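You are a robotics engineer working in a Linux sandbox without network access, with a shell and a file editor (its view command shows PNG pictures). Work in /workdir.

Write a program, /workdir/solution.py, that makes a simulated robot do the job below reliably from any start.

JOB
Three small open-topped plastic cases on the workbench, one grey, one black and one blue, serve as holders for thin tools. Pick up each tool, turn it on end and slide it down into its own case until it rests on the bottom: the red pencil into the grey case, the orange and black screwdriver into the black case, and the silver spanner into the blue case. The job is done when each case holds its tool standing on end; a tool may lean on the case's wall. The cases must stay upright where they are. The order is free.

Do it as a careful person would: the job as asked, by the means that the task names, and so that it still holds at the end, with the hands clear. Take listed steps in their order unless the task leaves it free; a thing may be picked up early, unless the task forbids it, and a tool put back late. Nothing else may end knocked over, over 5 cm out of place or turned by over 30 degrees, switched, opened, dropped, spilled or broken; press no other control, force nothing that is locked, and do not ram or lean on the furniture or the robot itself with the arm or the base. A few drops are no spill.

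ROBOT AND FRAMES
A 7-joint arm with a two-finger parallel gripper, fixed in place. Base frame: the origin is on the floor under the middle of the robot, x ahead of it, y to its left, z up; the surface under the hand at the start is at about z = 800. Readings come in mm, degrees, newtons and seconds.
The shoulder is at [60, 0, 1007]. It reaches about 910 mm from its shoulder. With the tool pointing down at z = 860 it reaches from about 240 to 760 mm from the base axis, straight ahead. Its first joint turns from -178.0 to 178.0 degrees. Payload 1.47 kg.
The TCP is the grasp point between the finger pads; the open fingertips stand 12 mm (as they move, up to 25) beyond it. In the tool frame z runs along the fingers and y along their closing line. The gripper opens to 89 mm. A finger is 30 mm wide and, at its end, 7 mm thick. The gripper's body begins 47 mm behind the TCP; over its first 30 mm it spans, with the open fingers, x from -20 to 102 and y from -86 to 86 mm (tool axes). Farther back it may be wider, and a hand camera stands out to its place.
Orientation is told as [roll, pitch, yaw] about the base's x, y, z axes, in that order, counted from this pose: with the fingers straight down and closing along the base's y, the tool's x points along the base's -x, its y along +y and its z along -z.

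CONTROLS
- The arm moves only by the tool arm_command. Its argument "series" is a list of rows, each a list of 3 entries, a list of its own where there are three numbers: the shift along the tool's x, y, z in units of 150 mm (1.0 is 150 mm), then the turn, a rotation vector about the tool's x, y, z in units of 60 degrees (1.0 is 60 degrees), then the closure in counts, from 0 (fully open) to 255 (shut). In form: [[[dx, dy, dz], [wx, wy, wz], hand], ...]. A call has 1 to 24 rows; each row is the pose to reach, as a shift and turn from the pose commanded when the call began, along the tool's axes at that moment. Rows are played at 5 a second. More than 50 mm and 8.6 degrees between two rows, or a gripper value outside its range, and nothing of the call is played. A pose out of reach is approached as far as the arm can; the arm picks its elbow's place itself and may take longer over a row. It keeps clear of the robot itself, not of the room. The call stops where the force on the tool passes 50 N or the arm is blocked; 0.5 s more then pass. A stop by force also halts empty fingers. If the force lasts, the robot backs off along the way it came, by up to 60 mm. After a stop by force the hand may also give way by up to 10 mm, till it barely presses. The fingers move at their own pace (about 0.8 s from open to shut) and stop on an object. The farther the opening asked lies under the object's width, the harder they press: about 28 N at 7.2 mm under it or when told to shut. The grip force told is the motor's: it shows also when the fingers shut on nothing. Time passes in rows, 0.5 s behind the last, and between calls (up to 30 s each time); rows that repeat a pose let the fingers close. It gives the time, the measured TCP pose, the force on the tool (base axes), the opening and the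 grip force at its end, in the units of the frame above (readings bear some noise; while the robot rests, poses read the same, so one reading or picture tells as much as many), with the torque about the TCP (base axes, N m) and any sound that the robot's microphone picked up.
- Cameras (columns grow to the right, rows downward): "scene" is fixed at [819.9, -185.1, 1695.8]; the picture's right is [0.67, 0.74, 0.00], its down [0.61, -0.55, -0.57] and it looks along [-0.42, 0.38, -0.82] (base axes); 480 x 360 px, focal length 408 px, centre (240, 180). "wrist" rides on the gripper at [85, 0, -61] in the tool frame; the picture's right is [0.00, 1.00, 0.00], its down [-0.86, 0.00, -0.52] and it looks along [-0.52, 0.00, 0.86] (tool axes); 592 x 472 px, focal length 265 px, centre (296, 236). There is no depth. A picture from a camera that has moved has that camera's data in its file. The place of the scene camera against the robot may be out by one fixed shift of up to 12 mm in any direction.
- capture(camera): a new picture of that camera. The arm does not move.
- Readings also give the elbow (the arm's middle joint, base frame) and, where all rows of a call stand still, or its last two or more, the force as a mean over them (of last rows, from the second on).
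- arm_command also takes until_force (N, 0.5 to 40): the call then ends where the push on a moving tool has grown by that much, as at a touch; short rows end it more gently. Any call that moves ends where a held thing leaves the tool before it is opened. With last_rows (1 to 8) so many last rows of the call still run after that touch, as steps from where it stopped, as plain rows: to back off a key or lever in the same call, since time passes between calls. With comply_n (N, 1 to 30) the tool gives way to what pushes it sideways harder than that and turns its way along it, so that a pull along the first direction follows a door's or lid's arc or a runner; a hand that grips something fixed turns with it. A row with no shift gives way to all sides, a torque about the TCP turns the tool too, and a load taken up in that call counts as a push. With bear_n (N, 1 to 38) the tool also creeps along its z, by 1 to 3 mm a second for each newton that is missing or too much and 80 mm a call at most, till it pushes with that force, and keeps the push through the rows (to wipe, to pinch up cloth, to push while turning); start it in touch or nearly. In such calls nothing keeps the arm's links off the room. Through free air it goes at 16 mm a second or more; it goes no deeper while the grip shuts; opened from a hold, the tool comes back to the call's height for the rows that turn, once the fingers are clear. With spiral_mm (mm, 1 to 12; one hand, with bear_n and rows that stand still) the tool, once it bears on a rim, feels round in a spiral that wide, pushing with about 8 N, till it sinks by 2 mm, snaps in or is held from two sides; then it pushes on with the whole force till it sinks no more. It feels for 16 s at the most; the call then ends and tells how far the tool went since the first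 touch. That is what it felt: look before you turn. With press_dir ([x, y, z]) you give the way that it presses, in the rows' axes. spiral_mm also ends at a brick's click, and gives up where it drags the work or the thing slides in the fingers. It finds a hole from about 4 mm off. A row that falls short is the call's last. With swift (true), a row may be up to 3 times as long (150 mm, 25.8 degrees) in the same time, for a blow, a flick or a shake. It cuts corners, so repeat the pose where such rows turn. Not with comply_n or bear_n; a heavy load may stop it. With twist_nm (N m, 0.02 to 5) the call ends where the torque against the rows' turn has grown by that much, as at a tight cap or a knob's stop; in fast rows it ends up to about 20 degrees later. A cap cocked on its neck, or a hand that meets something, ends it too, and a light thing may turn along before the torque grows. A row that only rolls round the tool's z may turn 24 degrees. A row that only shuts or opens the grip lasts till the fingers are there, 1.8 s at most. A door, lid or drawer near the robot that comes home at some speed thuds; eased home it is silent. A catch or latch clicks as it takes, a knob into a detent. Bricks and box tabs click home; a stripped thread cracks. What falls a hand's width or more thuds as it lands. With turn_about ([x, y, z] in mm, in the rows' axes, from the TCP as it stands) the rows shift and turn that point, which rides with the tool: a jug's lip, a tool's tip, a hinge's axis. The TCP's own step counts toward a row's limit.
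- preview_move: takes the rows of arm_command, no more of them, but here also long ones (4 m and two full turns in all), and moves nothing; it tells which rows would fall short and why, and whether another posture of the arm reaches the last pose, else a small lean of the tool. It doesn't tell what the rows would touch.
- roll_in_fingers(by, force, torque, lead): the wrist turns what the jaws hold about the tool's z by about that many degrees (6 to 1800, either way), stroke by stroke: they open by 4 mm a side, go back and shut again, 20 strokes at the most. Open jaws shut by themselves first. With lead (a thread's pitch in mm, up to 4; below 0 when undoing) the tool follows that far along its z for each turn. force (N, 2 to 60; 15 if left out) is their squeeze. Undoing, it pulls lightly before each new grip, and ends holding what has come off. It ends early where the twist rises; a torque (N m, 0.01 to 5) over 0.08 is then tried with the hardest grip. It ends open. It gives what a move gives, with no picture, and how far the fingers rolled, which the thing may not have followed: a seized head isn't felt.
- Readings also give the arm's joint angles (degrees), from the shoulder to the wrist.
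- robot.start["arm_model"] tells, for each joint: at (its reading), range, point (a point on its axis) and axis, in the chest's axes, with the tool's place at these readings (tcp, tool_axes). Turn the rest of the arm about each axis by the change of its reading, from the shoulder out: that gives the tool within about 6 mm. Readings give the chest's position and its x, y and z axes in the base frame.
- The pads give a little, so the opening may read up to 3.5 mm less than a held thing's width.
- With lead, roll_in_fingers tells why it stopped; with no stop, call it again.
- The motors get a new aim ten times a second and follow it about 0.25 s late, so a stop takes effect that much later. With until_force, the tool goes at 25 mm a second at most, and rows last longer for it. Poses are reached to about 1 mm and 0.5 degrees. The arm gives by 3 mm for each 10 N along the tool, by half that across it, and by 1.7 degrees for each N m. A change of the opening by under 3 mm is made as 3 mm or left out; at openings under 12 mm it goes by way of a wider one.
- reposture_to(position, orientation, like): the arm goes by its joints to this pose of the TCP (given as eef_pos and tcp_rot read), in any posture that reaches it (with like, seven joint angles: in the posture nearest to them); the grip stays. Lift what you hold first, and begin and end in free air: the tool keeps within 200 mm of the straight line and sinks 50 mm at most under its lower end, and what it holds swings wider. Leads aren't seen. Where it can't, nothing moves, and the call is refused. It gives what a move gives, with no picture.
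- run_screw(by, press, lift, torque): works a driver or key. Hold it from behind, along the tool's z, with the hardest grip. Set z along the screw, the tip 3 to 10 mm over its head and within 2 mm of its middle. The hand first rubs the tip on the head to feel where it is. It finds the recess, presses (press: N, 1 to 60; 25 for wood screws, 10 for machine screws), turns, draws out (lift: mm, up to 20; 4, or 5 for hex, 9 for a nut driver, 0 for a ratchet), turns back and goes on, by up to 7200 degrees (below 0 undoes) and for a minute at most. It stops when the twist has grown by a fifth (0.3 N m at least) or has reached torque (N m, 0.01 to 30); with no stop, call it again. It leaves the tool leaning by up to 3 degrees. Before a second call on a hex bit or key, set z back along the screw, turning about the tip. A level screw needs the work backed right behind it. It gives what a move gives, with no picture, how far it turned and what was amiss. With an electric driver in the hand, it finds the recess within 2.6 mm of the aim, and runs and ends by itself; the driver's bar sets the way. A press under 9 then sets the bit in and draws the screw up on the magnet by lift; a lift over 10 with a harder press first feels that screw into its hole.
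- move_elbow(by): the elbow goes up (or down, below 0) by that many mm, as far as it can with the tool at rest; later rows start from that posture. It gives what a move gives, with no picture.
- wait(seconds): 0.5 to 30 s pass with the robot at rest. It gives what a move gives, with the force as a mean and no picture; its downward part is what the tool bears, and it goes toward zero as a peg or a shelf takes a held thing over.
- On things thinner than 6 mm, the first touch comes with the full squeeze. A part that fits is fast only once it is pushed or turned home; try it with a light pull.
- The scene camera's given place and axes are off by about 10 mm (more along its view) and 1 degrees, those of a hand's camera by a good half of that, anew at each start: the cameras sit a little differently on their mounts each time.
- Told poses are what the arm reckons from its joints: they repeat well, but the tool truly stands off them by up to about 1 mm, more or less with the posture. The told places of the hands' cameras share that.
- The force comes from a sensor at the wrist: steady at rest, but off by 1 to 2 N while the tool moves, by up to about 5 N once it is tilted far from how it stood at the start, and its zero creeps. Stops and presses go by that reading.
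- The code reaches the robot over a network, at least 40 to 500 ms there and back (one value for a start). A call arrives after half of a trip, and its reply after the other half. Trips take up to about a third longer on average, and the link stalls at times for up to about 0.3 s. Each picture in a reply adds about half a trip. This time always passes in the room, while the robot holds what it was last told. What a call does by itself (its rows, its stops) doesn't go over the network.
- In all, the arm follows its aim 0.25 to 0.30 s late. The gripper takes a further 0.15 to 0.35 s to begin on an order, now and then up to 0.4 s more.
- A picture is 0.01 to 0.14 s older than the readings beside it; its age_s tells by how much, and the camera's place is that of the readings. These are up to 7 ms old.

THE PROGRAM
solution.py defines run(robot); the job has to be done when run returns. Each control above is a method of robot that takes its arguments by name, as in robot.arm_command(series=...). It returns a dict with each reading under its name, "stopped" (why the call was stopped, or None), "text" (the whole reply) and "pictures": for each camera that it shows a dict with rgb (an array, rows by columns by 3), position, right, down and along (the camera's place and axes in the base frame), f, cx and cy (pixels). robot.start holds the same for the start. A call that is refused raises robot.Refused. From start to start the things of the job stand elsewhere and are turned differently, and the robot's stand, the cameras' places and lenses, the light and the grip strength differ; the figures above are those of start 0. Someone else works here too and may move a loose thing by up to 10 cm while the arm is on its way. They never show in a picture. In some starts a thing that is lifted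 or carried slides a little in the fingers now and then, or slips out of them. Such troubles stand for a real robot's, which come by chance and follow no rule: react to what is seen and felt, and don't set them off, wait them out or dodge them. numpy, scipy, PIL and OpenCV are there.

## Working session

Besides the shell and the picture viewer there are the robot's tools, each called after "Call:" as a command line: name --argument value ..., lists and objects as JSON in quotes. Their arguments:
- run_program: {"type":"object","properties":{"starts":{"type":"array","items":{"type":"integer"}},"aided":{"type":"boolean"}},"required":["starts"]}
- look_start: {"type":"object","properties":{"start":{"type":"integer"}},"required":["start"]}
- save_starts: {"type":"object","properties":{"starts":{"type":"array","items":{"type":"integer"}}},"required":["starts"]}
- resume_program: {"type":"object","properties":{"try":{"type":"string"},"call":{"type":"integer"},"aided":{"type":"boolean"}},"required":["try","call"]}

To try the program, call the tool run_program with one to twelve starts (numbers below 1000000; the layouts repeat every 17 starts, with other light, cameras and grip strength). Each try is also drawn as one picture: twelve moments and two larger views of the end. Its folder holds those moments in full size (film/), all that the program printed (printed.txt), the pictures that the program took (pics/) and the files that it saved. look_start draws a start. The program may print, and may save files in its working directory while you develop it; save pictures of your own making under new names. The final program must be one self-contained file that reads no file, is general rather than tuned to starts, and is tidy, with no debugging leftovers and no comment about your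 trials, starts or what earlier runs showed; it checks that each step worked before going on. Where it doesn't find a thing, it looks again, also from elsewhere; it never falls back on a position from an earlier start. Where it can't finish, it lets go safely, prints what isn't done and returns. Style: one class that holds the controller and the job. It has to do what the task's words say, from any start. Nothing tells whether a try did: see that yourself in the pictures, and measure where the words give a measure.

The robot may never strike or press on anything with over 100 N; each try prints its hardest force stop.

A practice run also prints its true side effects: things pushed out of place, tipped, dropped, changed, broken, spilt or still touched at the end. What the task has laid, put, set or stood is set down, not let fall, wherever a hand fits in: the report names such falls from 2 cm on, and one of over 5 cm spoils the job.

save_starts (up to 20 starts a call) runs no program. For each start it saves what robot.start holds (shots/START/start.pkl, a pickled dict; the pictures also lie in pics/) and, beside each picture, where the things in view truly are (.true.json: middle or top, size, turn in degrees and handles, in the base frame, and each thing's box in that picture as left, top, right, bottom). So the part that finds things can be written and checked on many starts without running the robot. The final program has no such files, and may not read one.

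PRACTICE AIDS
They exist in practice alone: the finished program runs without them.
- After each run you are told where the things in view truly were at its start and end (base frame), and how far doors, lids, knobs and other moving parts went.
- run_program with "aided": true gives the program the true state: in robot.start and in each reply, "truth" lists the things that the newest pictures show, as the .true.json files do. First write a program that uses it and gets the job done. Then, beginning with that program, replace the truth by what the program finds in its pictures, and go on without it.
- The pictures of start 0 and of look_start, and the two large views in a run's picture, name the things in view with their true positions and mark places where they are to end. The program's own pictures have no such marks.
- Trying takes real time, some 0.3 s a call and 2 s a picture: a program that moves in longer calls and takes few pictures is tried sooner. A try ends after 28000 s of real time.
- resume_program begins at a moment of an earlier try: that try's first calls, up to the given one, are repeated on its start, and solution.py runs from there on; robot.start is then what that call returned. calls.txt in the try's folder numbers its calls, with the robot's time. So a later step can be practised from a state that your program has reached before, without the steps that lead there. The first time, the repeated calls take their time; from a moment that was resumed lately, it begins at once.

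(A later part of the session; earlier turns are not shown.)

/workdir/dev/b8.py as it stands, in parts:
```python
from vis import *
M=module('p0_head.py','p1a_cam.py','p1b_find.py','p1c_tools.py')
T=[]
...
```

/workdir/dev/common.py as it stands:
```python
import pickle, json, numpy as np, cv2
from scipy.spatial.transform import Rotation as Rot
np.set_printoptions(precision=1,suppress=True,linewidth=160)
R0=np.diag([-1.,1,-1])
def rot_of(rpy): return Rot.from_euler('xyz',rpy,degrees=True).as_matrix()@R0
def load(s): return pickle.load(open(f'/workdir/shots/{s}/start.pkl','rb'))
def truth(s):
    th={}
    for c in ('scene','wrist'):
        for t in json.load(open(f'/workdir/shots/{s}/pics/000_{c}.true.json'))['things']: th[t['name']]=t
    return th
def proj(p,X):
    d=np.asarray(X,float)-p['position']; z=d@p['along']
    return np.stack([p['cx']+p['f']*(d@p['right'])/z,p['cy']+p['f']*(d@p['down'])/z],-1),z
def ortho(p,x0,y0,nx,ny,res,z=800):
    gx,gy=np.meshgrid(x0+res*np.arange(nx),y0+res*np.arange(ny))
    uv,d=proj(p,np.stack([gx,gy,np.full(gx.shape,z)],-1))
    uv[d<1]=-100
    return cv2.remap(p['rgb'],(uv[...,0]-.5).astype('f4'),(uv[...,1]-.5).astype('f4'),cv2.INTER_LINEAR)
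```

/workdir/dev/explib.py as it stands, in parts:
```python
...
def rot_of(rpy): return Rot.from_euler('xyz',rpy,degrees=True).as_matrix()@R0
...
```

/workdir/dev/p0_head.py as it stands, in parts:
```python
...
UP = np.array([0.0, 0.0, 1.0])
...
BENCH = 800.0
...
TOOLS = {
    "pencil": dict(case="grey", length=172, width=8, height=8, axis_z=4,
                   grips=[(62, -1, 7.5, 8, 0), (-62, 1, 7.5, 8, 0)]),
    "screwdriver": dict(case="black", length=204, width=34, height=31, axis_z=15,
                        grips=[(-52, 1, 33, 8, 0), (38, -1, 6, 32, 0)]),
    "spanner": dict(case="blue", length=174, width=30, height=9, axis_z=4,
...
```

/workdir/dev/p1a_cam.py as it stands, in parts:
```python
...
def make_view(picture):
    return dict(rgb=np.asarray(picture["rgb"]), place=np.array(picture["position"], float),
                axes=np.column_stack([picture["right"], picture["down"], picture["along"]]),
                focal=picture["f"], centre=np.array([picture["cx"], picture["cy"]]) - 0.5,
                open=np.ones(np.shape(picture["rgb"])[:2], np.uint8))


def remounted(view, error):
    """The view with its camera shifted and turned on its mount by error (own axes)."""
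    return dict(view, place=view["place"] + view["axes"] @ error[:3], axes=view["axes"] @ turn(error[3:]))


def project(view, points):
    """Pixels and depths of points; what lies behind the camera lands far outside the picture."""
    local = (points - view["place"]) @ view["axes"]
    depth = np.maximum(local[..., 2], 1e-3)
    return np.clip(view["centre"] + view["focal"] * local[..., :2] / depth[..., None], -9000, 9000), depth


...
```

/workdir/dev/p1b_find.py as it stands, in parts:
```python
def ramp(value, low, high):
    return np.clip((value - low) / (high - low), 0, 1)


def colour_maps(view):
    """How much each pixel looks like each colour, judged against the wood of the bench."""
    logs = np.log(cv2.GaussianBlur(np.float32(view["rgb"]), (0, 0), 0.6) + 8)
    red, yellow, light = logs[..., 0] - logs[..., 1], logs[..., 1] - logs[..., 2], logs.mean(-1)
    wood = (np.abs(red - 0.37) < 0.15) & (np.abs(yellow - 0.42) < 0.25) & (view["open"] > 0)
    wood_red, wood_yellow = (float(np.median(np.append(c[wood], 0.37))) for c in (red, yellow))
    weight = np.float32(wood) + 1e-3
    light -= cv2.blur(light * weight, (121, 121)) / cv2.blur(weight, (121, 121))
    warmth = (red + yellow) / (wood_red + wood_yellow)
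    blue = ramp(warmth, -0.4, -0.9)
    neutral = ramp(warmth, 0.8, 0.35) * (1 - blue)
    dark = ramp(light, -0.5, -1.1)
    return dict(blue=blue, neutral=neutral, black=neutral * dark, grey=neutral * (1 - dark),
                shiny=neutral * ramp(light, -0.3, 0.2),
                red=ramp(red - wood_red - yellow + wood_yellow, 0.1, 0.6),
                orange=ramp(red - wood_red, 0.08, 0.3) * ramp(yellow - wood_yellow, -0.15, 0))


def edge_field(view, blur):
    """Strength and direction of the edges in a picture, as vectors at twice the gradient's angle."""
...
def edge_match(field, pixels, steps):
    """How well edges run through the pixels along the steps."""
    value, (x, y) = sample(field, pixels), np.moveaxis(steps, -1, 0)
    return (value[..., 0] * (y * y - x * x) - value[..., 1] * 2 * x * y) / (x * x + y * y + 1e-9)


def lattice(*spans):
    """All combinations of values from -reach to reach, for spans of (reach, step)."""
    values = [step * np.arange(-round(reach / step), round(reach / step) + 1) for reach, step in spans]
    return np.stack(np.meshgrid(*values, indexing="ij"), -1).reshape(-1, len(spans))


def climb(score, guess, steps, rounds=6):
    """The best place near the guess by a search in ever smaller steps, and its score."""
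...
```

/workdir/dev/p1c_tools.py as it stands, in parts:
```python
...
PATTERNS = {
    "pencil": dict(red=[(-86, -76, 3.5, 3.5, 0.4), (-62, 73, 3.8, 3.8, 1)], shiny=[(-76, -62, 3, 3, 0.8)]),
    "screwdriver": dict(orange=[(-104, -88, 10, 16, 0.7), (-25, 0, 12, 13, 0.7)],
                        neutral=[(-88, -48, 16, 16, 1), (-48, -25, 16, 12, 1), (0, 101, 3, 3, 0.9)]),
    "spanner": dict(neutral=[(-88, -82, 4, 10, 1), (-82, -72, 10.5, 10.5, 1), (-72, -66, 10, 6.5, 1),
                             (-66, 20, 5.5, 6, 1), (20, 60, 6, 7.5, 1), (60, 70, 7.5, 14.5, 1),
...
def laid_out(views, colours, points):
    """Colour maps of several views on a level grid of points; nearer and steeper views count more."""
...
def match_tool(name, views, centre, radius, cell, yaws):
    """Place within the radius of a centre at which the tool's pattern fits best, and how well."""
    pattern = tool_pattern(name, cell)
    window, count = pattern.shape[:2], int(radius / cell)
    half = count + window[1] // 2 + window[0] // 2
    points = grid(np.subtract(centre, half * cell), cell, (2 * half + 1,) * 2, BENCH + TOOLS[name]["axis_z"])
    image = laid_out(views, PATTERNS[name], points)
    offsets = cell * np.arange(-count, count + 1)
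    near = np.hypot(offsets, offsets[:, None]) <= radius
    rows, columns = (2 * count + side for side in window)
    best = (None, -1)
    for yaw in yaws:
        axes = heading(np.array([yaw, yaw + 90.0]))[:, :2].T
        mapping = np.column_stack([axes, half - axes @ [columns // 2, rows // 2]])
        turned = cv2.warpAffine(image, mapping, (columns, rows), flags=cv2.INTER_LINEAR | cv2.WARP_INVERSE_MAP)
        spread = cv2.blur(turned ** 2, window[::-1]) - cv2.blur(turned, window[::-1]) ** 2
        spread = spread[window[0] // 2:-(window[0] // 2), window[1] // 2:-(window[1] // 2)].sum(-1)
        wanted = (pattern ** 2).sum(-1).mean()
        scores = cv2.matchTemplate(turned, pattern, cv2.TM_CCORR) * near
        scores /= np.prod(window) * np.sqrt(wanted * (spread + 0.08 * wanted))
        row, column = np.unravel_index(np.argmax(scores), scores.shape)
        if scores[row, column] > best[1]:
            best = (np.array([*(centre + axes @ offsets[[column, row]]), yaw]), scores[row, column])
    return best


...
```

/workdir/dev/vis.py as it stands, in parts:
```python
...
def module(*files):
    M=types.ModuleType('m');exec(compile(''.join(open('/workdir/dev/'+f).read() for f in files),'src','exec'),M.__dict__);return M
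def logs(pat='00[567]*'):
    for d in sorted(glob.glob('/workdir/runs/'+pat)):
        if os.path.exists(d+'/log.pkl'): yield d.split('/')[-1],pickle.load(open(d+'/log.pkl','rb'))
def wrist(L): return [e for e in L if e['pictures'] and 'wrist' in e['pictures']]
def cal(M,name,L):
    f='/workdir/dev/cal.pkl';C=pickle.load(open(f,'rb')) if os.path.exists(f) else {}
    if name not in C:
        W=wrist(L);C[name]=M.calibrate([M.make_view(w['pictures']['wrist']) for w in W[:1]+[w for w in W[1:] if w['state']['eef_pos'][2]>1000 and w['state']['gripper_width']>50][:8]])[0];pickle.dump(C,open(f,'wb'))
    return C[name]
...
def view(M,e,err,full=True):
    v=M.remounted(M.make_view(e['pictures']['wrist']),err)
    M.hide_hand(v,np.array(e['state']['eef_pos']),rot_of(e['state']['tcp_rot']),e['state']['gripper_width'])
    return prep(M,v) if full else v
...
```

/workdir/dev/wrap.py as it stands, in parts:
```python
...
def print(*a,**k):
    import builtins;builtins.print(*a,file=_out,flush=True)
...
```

View /workdir/view/t.png

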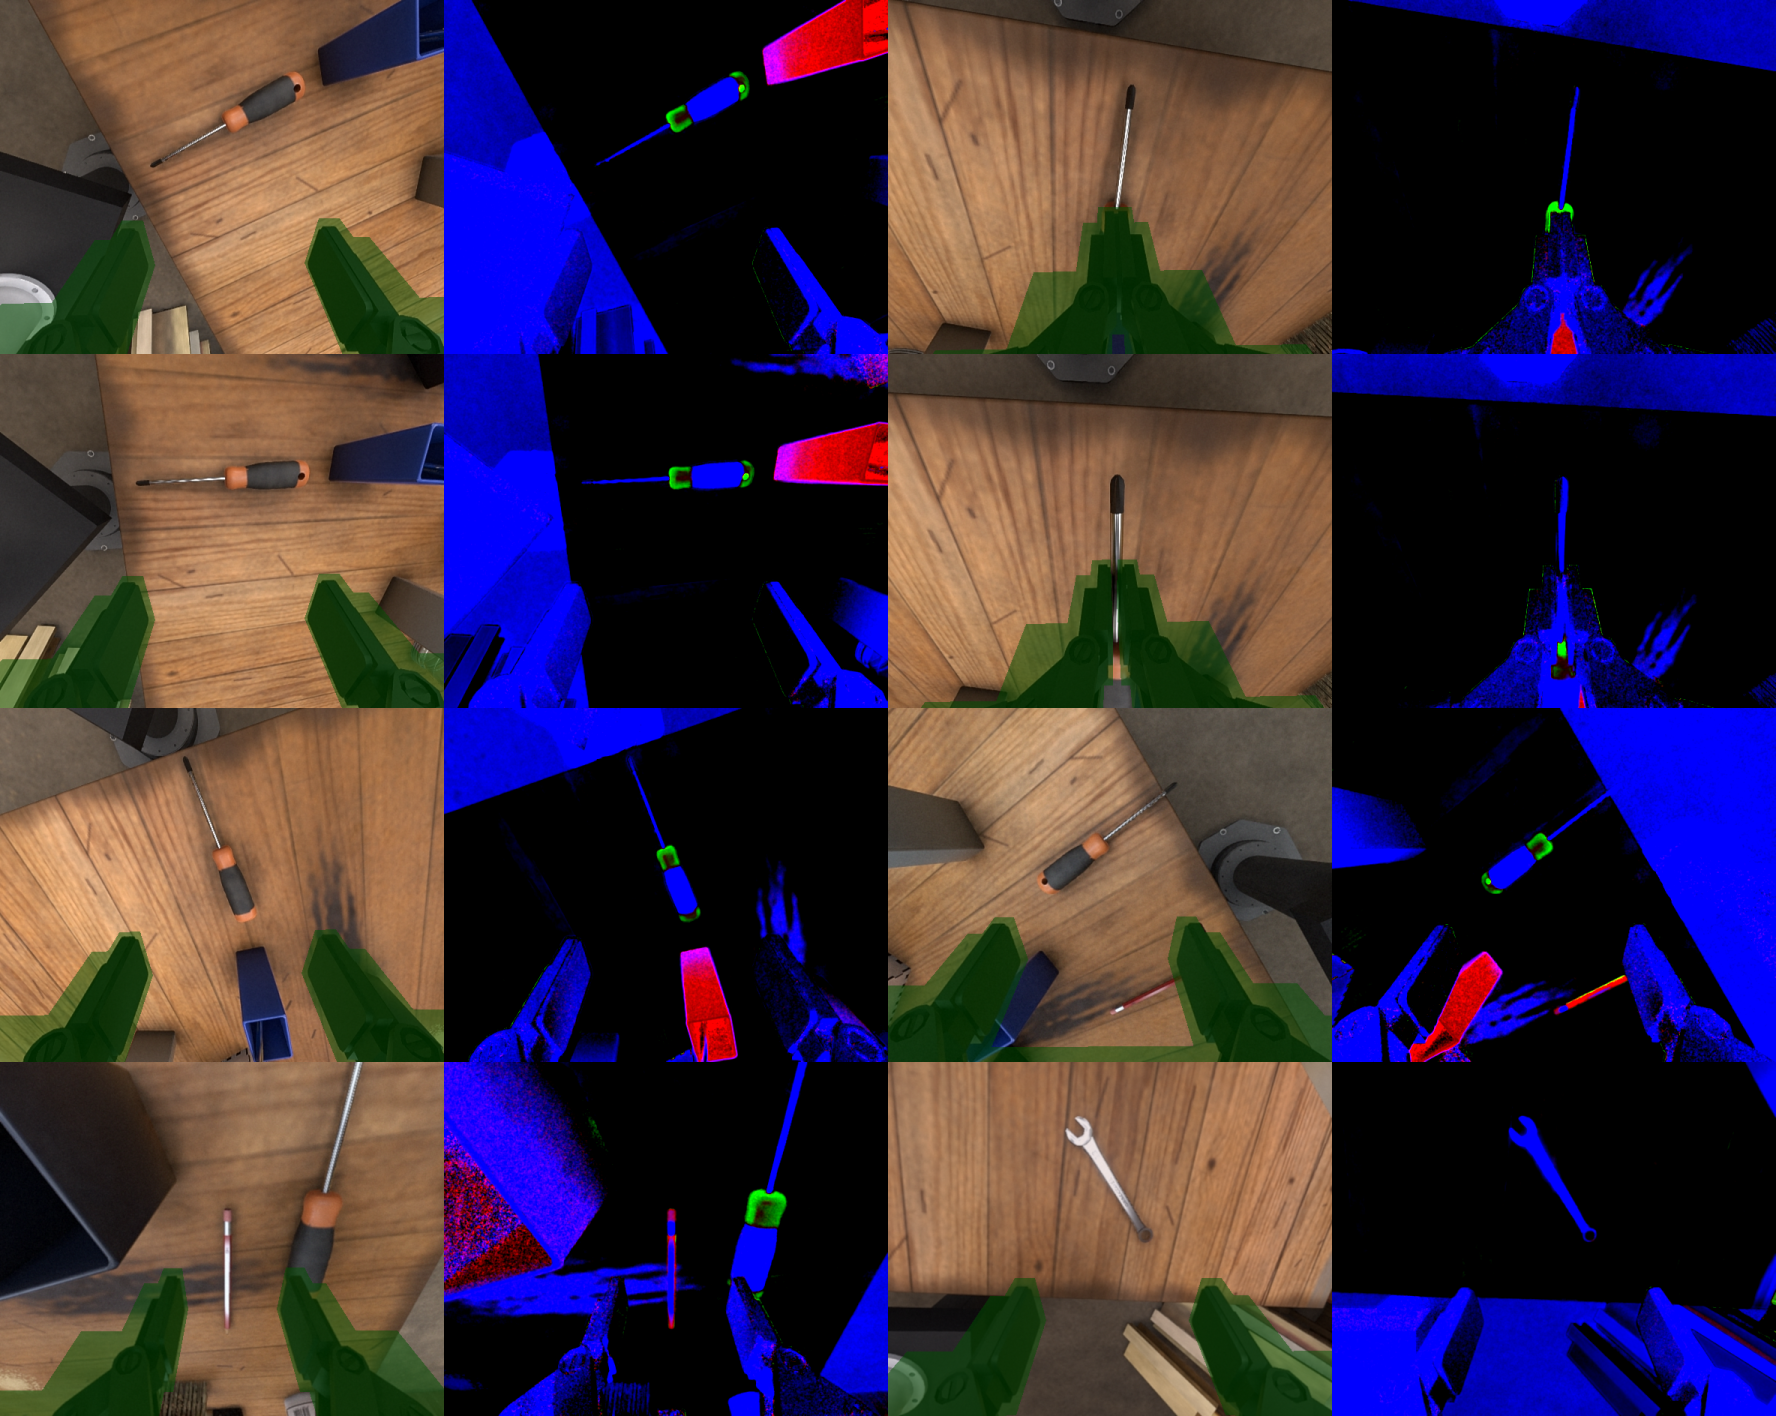

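```bash
cd /workdir/dev; python - <<'E'
s=open('p1b_find.py').read()
s=s.replace("red=ramp(red - wood_red - yellow + wood_yellow, 0.1, 0.6),","red=ramp(red - wood_red - yellow + wood_yellow, 0.1, 0.6) * ramp(red, 0.1, 0.3),")
open('p1b_find.py','w').write(s)
s=open('p1c_tools.py').read()
s=s.replace("""    image = laid_out(views, PATTERNS[name], points)
""","""    image = laid_out(views, PATTERNS[name], points)
    image = cv2.morphologyEx(image, cv2.MORPH_TOPHAT, np.ones((int(40 / cell) | 1,) * 2))
""")
s+='''

# ---------------------------------------------------------------- outlines of the tools

def tool_outline(name, eye):
    """Short pieces of the tool's edges as seen from the eye, and their weights.

    Coordinates are the tool's own: along it, across it, and up from its axis.
    """
    def sides(*stations, up=0):
        along, radius = np.array(stations, float).T
        run = np.linspace(along[0], along[-1], 10)
        return [np.column_stack([run, sign * np.interp(run, along, radius), np.full(10, up)]) for sign in (-1, 1)]

    def arc(centre, radius, towards, reach):
        angles = np.radians(np.linspace(-reach, reach, 9))[:, None]
        return [centre + radius * (np.cos(angles) * towards + np.sin(angles) * [0, 1, 0])]

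    def band(along, radius, reach=45):
        return arc([along, 0, 0], radius, UP, reach)

    def cap(along, radius, sign):
        square = np.cross([0, sign, 0], eye - [along, 0, 0])
        return arc([along, 0, 0], radius, square / np.linalg.norm(square), 70)

    def flat(along, radius, up, sign, reach=80):
        return arc([along, 0, up], radius, np.array([sign, 0, 0]), reach)

    if name == "pencil":
        parts = [(1, sides((-76, 3.6), (73, 3.7))), (1, cap(-83, 3.4, -1)), (0.7, band(-76, 3.4)),
                 (0.7, band(-62, 3.4)), (0.7, band(73, 3.4)), (0.7, sides((74, 3.4), (86, 0.9))),
                 (0.5, cap(86, 1, 1))]
    elif name == "screwdriver":
        parts = [(1, sides((-84, 16), (-50, 16), (-25, 12))), (1, sides((2, 3), (96, 3))),
                 (1, cap(-87, 16, -1)), (1, band(-84, 15.5)), (1, band(-24, 12, 30)), (0.5, cap(-11, 12.5, 1)),
                 (0.7, band(87, 3)), (0.7, cap(99, 2.3, 1))]
    else:
        parts = [(1, sides((-64, 6.3), (-50, 5.5), (20, 6), (45, 6.6), (58, 8), up=0)),
                 (1, flat(-76.5, 10.5, 3, -1)), (0.5, flat(-76.5, 10.5, 3, 1)),
                 (0.7, flat(-76.5, 7, 3, -1)), (0.7, flat(-76.5, 7, 3, 1)),
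                 (1, flat(73, 14.5, 1, -1)), (1, sides((73, 14.5), (78, 13.6), (82, 11.4), (85, 8), up=1)),
                 (1, flat(74.5, 7, 1, -1)), (0.5, sides((73, 6.8), (83, 6.8), up=1))]
    pieces = [(np.stack([curve[:-1], curve[1:]], 1), weight / len(curves))
              for weight, curves in parts for curve in curves]
    weights = np.concatenate([np.full(len(piece), weight / len(piece)) for piece, weight in pieces])
    return np.concatenate([piece for piece, _ in pieces]), weights / weights.sum()


def outline_score(view, level, outline, middles, frames):
    """How well a tool's outline shows for each of its poses."""
    pieces, weights = outline
    points = middles[:, None] + pieces.reshape(-1, 3) @ frames.transpose(0, 2, 1)
    pixels, _ = project(view, points)
    first, second = pixels[:, ::2], pixels[:, 1::2]
    return edge_match(view["edges"][level], (first + second) / 2, second - first) @ weights


def best_pose(score, candidates, steps):
    """Refine the best of the candidates, first on blurred edges and then on sharp ones."""
    scores = np.concatenate([score(part, 0) for part in np.array_split(candidates, len(candidates) // 4000 + 1)])
    starts = []
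    while len(starts) < 6:
        starts.append(candidates[np.argmax(scores)])
        scores[(np.abs(candidates - starts[-1]) < 3 * np.array(steps)).all(1)] = -9
    return max((climb(lambda poses: score(poses, 1), start, steps, 8) for start in starts), key=lambda fit: fit[1])


def trace_tool(name, view, place):
    """Place near the given one at which the outline of a tool on the bench shows best, and how well."""
    def poses(places):
        middles = np.column_stack([places[:, :2], np.full(len(places), BENCH + TOOLS[name]["axis_z"])])
        return middles, Rotation.from_euler("z", places[:, 2:], degrees=True).as_matrix()

    middle, frame = (a[0] for a in poses(place[None]))
    outline = tool_outline(name, (view["place"] - middle) @ frame)
    moves = lattice((16, 2), (9, 1.5), (6, 1.5))
    return best_pose(lambda places, level: outline_score(view, level, outline, *poses(places)),
                     place + moves @ frame.T, (1.2, 1.2, 0.8))


def held_poses(grip, slips):
    """Middles and axes in the hand's frame of a tool for slips of (along, out, sideways, droop)."""
    along, out, sideways, droop = slips.T
    axes = np.column_stack([np.cos(np.radians(droop)), 0 * droop, -np.sin(np.radians(droop))])
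    middles = np.column_stack([0 * along, sideways, out]) + axes * (along + grip[0] * grip[1])[:, None]
    heads, ups = -grip[1] * axes, np.cross([0, 1, 0], axes)
    return middles, np.stack([heads, np.cross(ups, heads), ups], -1)


def trace_held(name, grip, view, expected):
    """Slip of a held tool at which its outline shows best, and how well."""
    middle, frame = (a[0] for a in held_poses(grip, expected[None]))
    outline = tool_outline(name, (view["place"] - middle) @ frame)

    def score(slips, level):
        change = np.abs(slips - expected) @ [0.002, 0.005, 0.005, 0.001]
        return outline_score(view, level, outline, *held_poses(grip, slips)) - change

    slips = expected * [1, 1, 0, 0] + [0, 3, 0, 15] + lattice((26, 2), (9, 3), (1, 1), (30, 1.2))
    return best_pose(score, slips, (0.8, 1, 0.5, 0.7))
'''
open('p1c_tools.py','w').write(s)
E
cat > b9.py <<'E'
from vis import *
M=module('p0_head.py','p1a_cam.py','p1b_find.py','p1c_tools.py')
def hand_view(M,es,err):
    vs=[M.remounted(M.make_view(e['pictures']['wrist']),err) for e in es];st=es[0]['state'];F=rot_of(st['tcp_rot'])
    v=dict(vs[0],place=F.T@(vs[0]['place']-st['eef_pos']),axes=F.T@vs[0]['axes'])
    v['edges']=[np.mean([M.edge_field(x,b) for x in vs],0) for b in (2.,1.)];return v
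def draw(M,v,n,grip,slip,exp,k=1.5,top=130):
    im=cv2.resize(v['rgb'][top:,236:356],None,fx=k,fy=k,interpolation=cv2.INTER_CUBIC);im=(255*(im/255.)**.7).astype('u1')
    m,f=(a[0] for a in M.held_poses(grip,exp[None]));P,_=M.tool_outline(n,(v['place']-m)@f)
    m,f=(a[0] for a in M.held_poses(grip,slip[None]));px=(M.project(v,m+P@f.T)[0]+.5-[236,top])*k-.5
    cv2.polylines(im,list(np.int32(px*8)),False,(0,255,0),1,cv2.LINE_AA,3);return im
if __name__=='__main__':
  T=[]
  for name,L in logs(sys.argv[2] if len(sys.argv)>2 else '007*'):
    if name.endswith('41'): continue
    err=cal(M,name,L);n=sys.argv[1]
    W=[e for e in wrist(L) if 'in_hand' in e['stack'] and e['held'] and e['held']['name']==n]
    lv=[i for i,e in enumerate(W) if abs(rot_of(e['state']['tcp_rot'])[2,2])<.1]
    if not lv: continue
    i=lv[0];g=max(j for j in range(i) if W[j]['state']['eef_pos'][2]<830)
    out=name[4:].ljust(8)+str(W[i]['held']['grip'][0]).ljust(4)
    for es in ([W[g]],W[i:i+2] if i+1 in lv else W[i:i+1]):
        e=es[0];grip=e['held']['grip'];v=hand_view(M,es,err);exp=np.array([0,26-M.TOOLS[n]['axis_z'],0,0.])
        t0=time.time();slip,sc=M.trace_held(n,grip,v,exp);dt=time.time()-t0
        t=e['truth'].get(n);c=rot_of(e['state']['tcp_rot']).T@(np.array(t['centre'])-e['state']['eef_pos']) if t else np.zeros(3)
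        out+=' | %s %.2f err %s tilt %s'%(slip,sc,M.held_poses(grip,slip[None])[0][0]-c,t and t['tilt'])
        im=draw(M,v,n,grip,slip,exp);cv2.putText(im,name[9:],(2,12),0,.5,(0,255,0));T.append(im)
    print(out,'%.1f'%dt)
  while len(T)%10: T.append(T[0]*0)
  cv2.imwrite('/workdir/view/t.png',np.vstack([np.hstack(T[i:i+10]) for i in range(0,len(T),10)])[...,::-1])
E
python b9.py spanner
```

```text
start11 39   | [ 3.3 17.8 -0.7  0. ] 0.80 err [ 3.4  0.6 -3.6] tilt 1 | [ 2.7 32.1  0.7  8.4] 0.48 err [-5.6  2.1  6.1] tilt 102 0.7
start12 39   | [ 1.8 18.3 -1.8  0.1] 0.71 err [ 1.4 -0.5 -3.2] tilt 1 | [ 1.4 19.  -0.3  0.7] 0.57 err [ 0.6  1.1 -3.4] tilt 90 0.7
start15 39   | [-1.2 20.3 -0.6 -0.3] 0.71 err [-0.9  0.6 -1.3] tilt 1 | [ 4.4 28.8 -0.7 31.8] 0.66 err [ 0.7  0.  -3.1] tilt 122 0.7
start16 -44  | [ 3.6 16.9 -0.2  1.1] 0.70 err [ 3.4 -1.  -4. ] tilt 1 | [ 2.9 14.6  0.5  1.8] 0.51 err [ 2.8  0.6 -5.4] tilt 91 0.6
start19 39   | [ 1.1 20.9 -0.5 -1.7] 0.58 err [ 1.3 -0.1 -1.4] tilt 1 | [-1.3 24.1 -0.5 -2.2] 0.51 err [-1.3  0.8  0.1] tilt 90 0.6
start24 39   | [ 3.1 19.3 -1.5 -0.2] 0.74 err [ 3.2 -0.5 -2.6] tilt 1 | [ 1.7 22.2 -0.3 -0.6] 0.54 err [1.9 0.7 0.1] tilt 90 0.6
start34 -44  | [-1.7 21.  -0.2  0.3] 0.76 err [-2.6 -1.2 -0.6] tilt 1 | [ 0.7 19.4 -1.   1.5] 0.55 err [-0.2 -1.6 -2. ] tilt 91 0.8
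start58 39   | [ 0.3 19.8 -1.6 -0.1] 0.69 err [ 1.4 -0.7 -1.8] tilt 1 | [ 0.8 22.7 -1.8 -1.1] 0.48 err [ 1.  -0.9  0.2] tilt 90 0.8
start6  39   | [-6.1 29.8  1.  -3.5] 0.73 err [-6.   1.8  4.7] tilt 1 | [ 0.3 22.  -0.5  0.6] 0.57 err [ 0.4  0.5 -0.6] tilt 90 0.8
start8  -44  | [ 0.6 20.2  0.5  1.2] 0.63 err [ 0.7 -0.5 -0.4] tilt 1 | [-1.8 20.6  1.8  1.5] 0.57 err [-2.2  0.7  0.3] tilt 91 0.8
start9  39   | [-4.7 26.5  0.6 -2.2] 0.74 err [-4.5  1.9  3.2] tilt 1 | [-0.2 25.3 -1.   3.9] 0.59 err [-2.   0.   1.1] tilt 95 0.8
```

View /workdir/view/t.png

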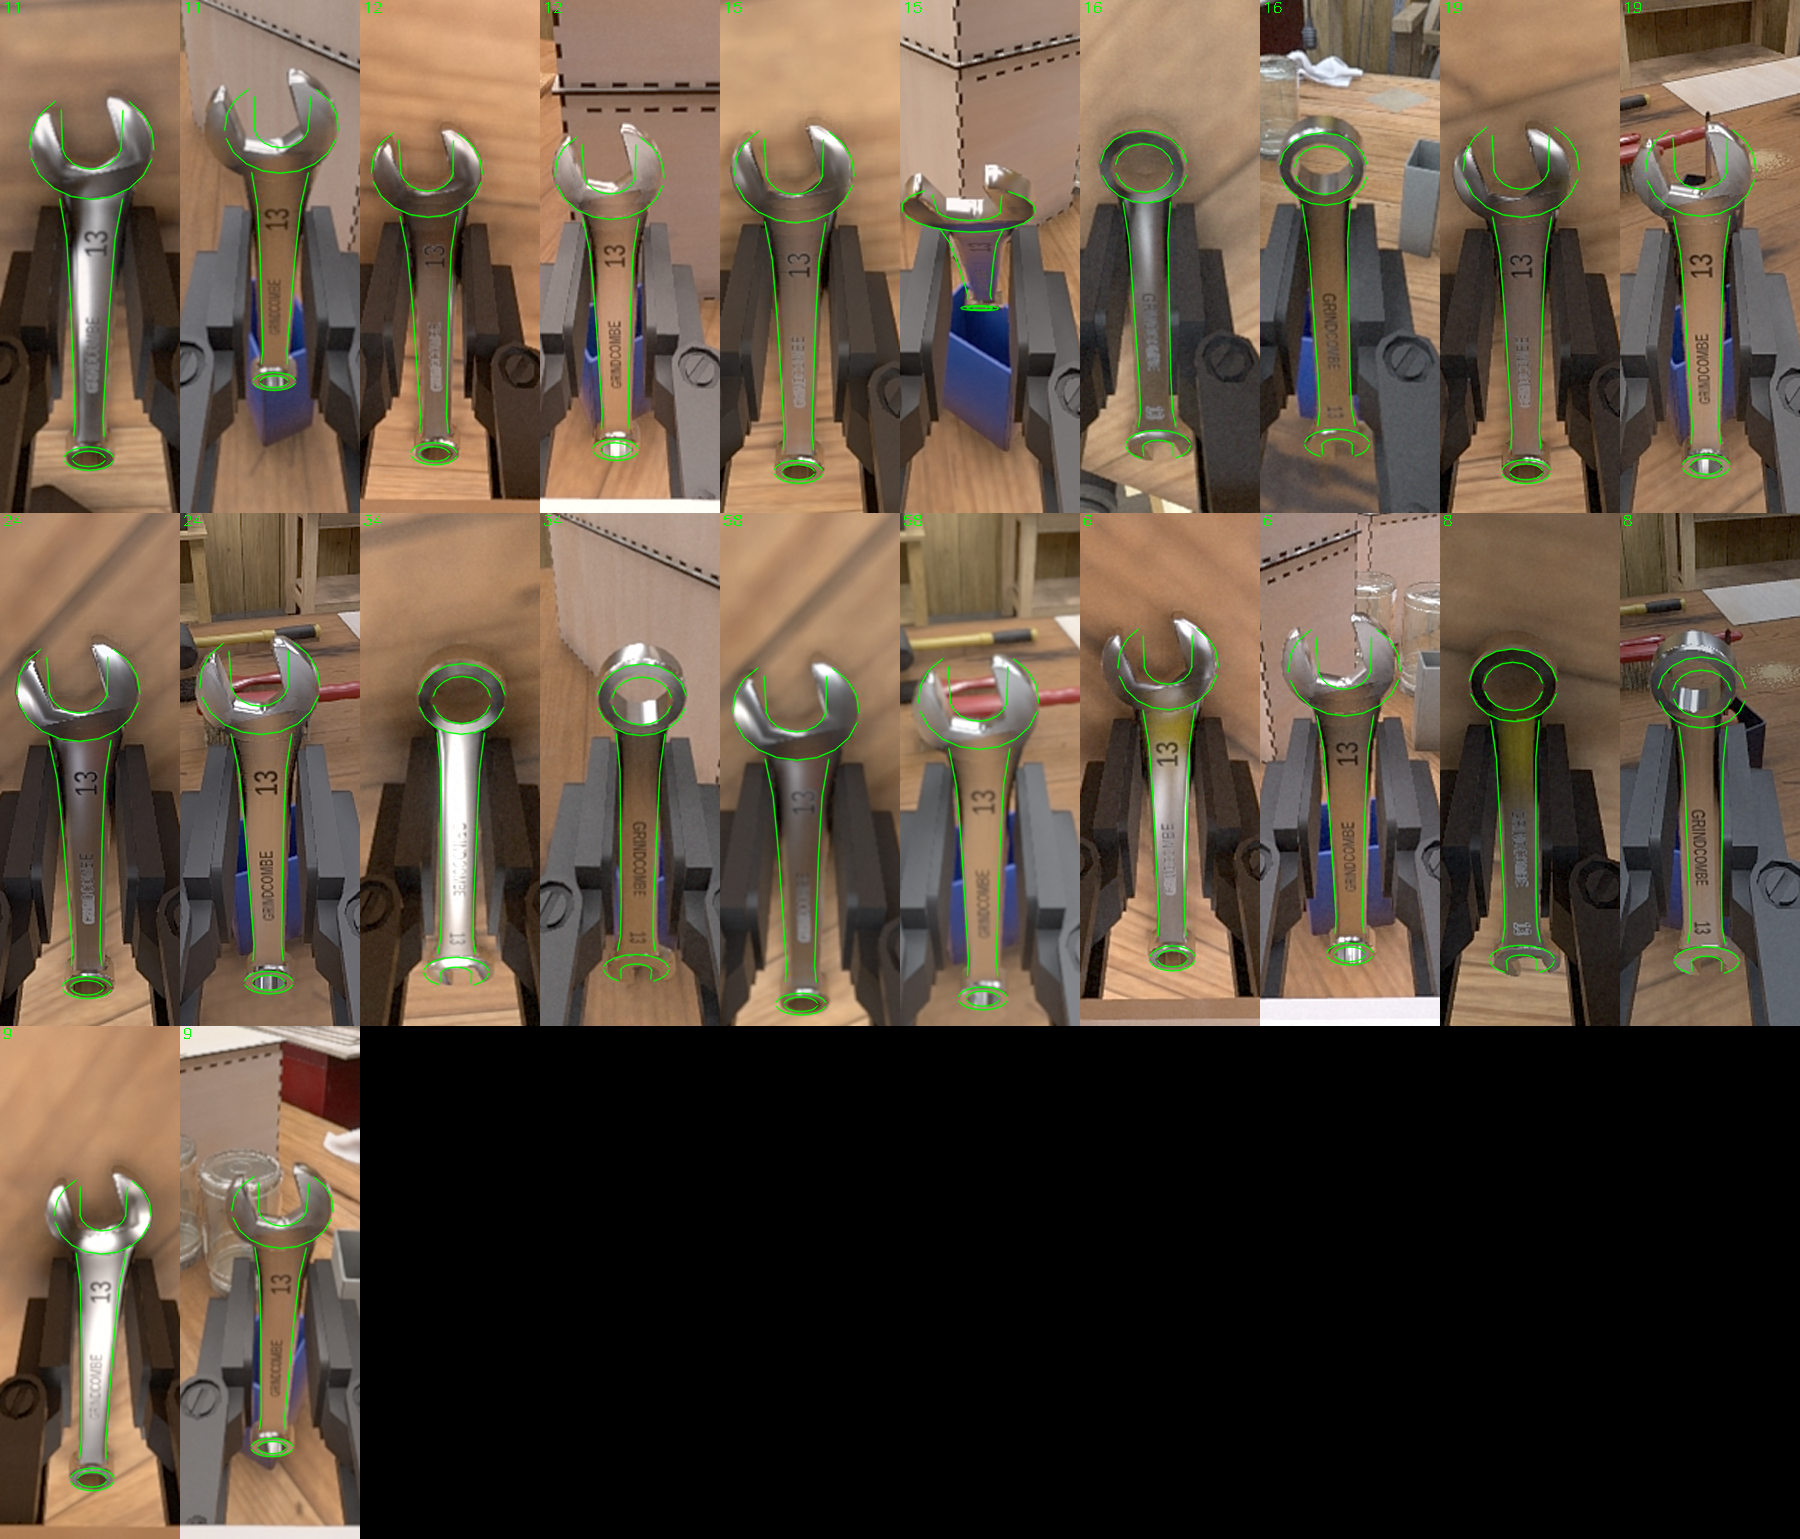

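```bash
cd /workdir/dev; python - <<'E'
s=open('p1c_tools.py').read()
s=s.replace("""        change = np.abs(slips - expected) @ [0.002, 0.005, 0.005, 0.001]
        return outline_score(view, level, outline, *held_poses(grip, slips)) - change
""","""        change = np.abs(slips - expected)
        change[:, 1] = np.maximum(change[:, 1] - 0.3 * change[:, 3], 0)
        return outline_score(view, level, outline, *held_poses(grip, slips)) - change @ [0.002, 0.025, 0.005, 0.002]
""")
open('p1c_tools.py','w').write(s)
E
python b9.py spanner;python b9.py pencil; cp ../view/t.png ../view/t1.png; python b9.py screwdriver
```

```text
start11 39   | [ 2.6 18.9 -0.6 -0.4] 0.73 err [ 2.7  0.8 -2.7] tilt 1 | [ 9.7 21.2 -1.9 12.1] 0.53 err [ 1.6 -0.6 -4. ] tilt 102 0.7
start12 39   | [-1.3 22.  -1.2 -1. ] 0.66 err [-1.7  0.1 -0.2] tilt 1 | [-1.3 22.  -0.3 -0.2] 0.54 err [-2.1  1.1 -1. ] tilt 90 0.6
start15 39   | [-2.1 21.5 -0.5 -0.7] 0.69 err [-1.7  0.7 -0.5] tilt 1 | [ 4.4 28.8 -0.7 31.8] 0.67 err [ 0.7  0.  -3.1] tilt 122 0.6
start16 -44  | [-0.3 21.8 -0.2 -0.5] 0.66 err [-0.6 -1.1 -0.3] tilt 1 | [ 2.7 21.5  0.3 -1.8] 0.52 err [ 2.5  0.4 -1.1] tilt 91 0.6
start19 39   | [-3.  22.  -0.6 -1.4] 0.58 err [-2.8 -0.2 -0.2] tilt 1 | [-3.2 22.4 -0.4 -1.1] 0.50 err [-3.2  0.8 -0.8] tilt 90 0.6
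start24 39   | [ 0.9 22.  -1.1 -1. ] 0.72 err [ 0.9 -0.2 -0.5] tilt 1 | [ 1.7 22.2 -0.3 -0.6] 0.54 err [1.9 0.7 0.2] tilt 90 0.7
start34 -44  | [-2.3 21.8 -0.1 -0. ] 0.75 err [-3.2 -1.2 -0. ] tilt 1 | [-0.1 20.5 -1.   1.2] 0.53 err [-1.  -1.6 -1.1] tilt 91 0.7
start58 39   | [-1.9 22.3 -0.9 -0.9] 0.67 err [-0.8 -0.   0.1] tilt 1 | [ 1.1 21.8 -1.7 -0.7] 0.48 err [ 1.3 -0.8 -0.5] tilt 90 0.6
start6  39   | [-0.7 22.4  1.  -1.1] 0.65 err [-0.7  1.8 -0.7] tilt 1 | [ 0.3 22.  -0.5  0.6] 0.57 err [ 0.4  0.5 -0.6] tilt 90 0.6
start8  -44  | [-0.4 21.6  0.5  0.7] 0.63 err [-0.3 -0.5  0.6] tilt 1 | [-2.4 21.5  1.8  1.2] 0.56 err [-2.8  0.7  0.9] tilt 91 0.6
start9  39   | [-0.5 22.  -0.8 -0.9] 0.71 err [-0.3  0.5 -0.3] tilt 1 | [ 0.8 24.3 -1.2  4.2] 0.56 err [-1.1 -0.1  0.2] tilt 95 0.6
start11 62   | [ 1.  21.9  0.5 -0.6] 0.74 err [ 0.9 -0.1 -0.6] tilt 1 | [ 0.6 22.2  1.  -0.8] 0.81 err [1.2 1.  0.1] tilt 89 0.6
start12 -62  | [ 4.  18.9 -0.7  0.7] 0.70 err [ 4.1 -0.8 -2.4] tilt 1 | [ 3.4 20.2  1.6  0.6] 0.63 err [ 3.   0.9 -1.9] tilt 90 0.6
start15 -62  | [ 1.5 19.5 -0.8  0.8] 0.77 err [ 1.4 -1.1 -1.7] tilt 1 | [ 2.1 20.7 -0.2 -0.4] 0.77 err [ 2.   0.5 -1.5] tilt 90 0.6
start16 62   | [ 3.  22.4  1.3 -2.4] 0.77 err [ 3.4  0.6 -1.9] tilt 2 | [ 1.8 22.4 -2.1 -2.1] 0.75 err [ 3.2  0.8 -2.6] tilt 89 0.6
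start19 -62  | [ 3.7 19.5 -0.9  0.9] 0.71 err [ 3.9 -0.6 -1.9] tilt 1 | [ 3.2 19.1  1.3  0.6] 0.77 err [ 3.3  0.9 -3.6] tilt 90 0.6
start24 62   | [-0.2 21.7  1.  -0.5] 0.96 err [ 0.2  1.9 -1. ] tilt 0 | [-0.  24.4 -1.1 -1.5] 0.92 err [ 0.3 -1.4  0.1] tilt 90 0.6
start34 62   | [ 1.6 23.   1.3 -1.3] 0.81 err [ 1.6  1.5 -0.6] tilt 1 | [ 2.  20.7 -1.2  0. ] 0.90 err [ 2.7 -1.  -1.6] tilt 90 0.6
start58 62   | [10.9 29.  -0.7 24.6] 0.64 err [15.6 -0.2 28.4] tilt 1 | [ 1.7 21.   0.4  2.3] 0.80 err [ 1.9 -0.2  1.4] tilt 90 0.6
start6  -62  | [ 2.3 21.6  1.3 -0.1] 0.67 err [ 2.7  1.6 -0.8] tilt 0 | [ 3.4 20.6  1.1  0. ] 0.84 err [ 3.8  1.2 -1.4] tilt 90 0.6
start8  62   | [-0.2 21.5 -1.1 -0.1] 0.93 err [-0.3 -0.4 -0.6] tilt 5 | [ 3.1 18.5 -0.7  1. ] 0.81 err [ 1.6 -0.6 -3.3] tilt 91 0.6
start9  -62  | [ 1.3 22.   1.4 -0.1] 0.60 err [ 1.2  1.3 -0.2] tilt 1 | [ 2.  21.5 -1.5  0.2] 0.79 err [ 2.7 -1.5 -0.5] tilt 90 0.6
start11 38   | [ 3.7 12.2  1.  -0.9] 0.56 err [3.3 0.3 0.2] tilt 1 | [ 2.9 11.4  1.1 -0.5] 0.60 err [2.  0.7 0.7] tilt 90 0.7
start12 -52  | [ 0.1 10.2 -2.7  2.8] 0.61 err [-0.2 -2.4  2.7] tilt 1 | [2.6 9.3 0.5 3.9] 0.63 err [3.6 1.2 3.4] tilt 90 0.7
start15 -52  | [ 2.5  9.8 -0.2  2.9] 0.71 err [3.6 0.1 2.3] tilt 0 | [1.9 9.6 0.1 3.9] 0.61 err [2.9 0.7 3.4] tilt 90 0.5
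start16 38   | [ 6.2 10.2  1.9 -2.3] 0.42 err [ 6.5  0.4 -2.2] tilt 0 | [ 6.2  8.7 -0.3 -1.3] 0.53 err [ 4.5  1.7 -2.1] tilt 90 0.7
start19 38   | [ 4.3 11.   0.1 -0.5] 0.54 err [ 4.1  0.2 -0.2] tilt 0 | [ 1.9 10.7  0.5 -1.2] 0.64 err [ 2.4  0.4 -0.4] tilt 90 0.6
start24 38   | [ 2.2 12.3 -0.3 -1. ] 0.52 err [ 2.5 -0.3  0.7] tilt 0 | [ 2.2 13.5  0.2 -1.2] 0.60 err [2.4 0.6 2.7] tilt 89 0.7
start34 -52  | [-0.8 10.6 -1.  -1.1] 0.40 err [-1.5 -0.3  0.9] tilt 42 | [ 4.5  8.9 -0.2  7. ] 0.39 err [4.  0.3 5.2] tilt 91 0.7
start58 38   | [ 3.  13.2  0.4 -1.5] 0.45 err [2.8 0.6 1.2] tilt 0 | [ 1.5 13.5  0.  -2. ] 0.54 err [ 1.9 -0.4  1.4] tilt 90 0.7
start6  38   | [ 3.2 11.3  0.2 -0.2] 0.53 err [ 2.9  1.1 -0.2] tilt 0 | [ 3.7 13.4  0.6 -1.1] 0.60 err [3.4 1.3 1.8] tilt 90 0.7
start8  38   | [ 2.9 11.8 -0.3 -0.4] 0.53 err [3.  0.  0.8] tilt 1 | [ 1.5 13.1 -0.3  1.8] 0.65 err [ 2.  -0.3 -0.5] tilt 93 0.7
start9  -52  | [ 2.2 10.1 -1.1  3.5] 0.60 err [ 2.7 -2.2  3.4] tilt 1 | [ 2.2 10.  -0.4  3. ] 0.70 err [ 3.3 -1.6  4.2] tilt 89 0.7
```

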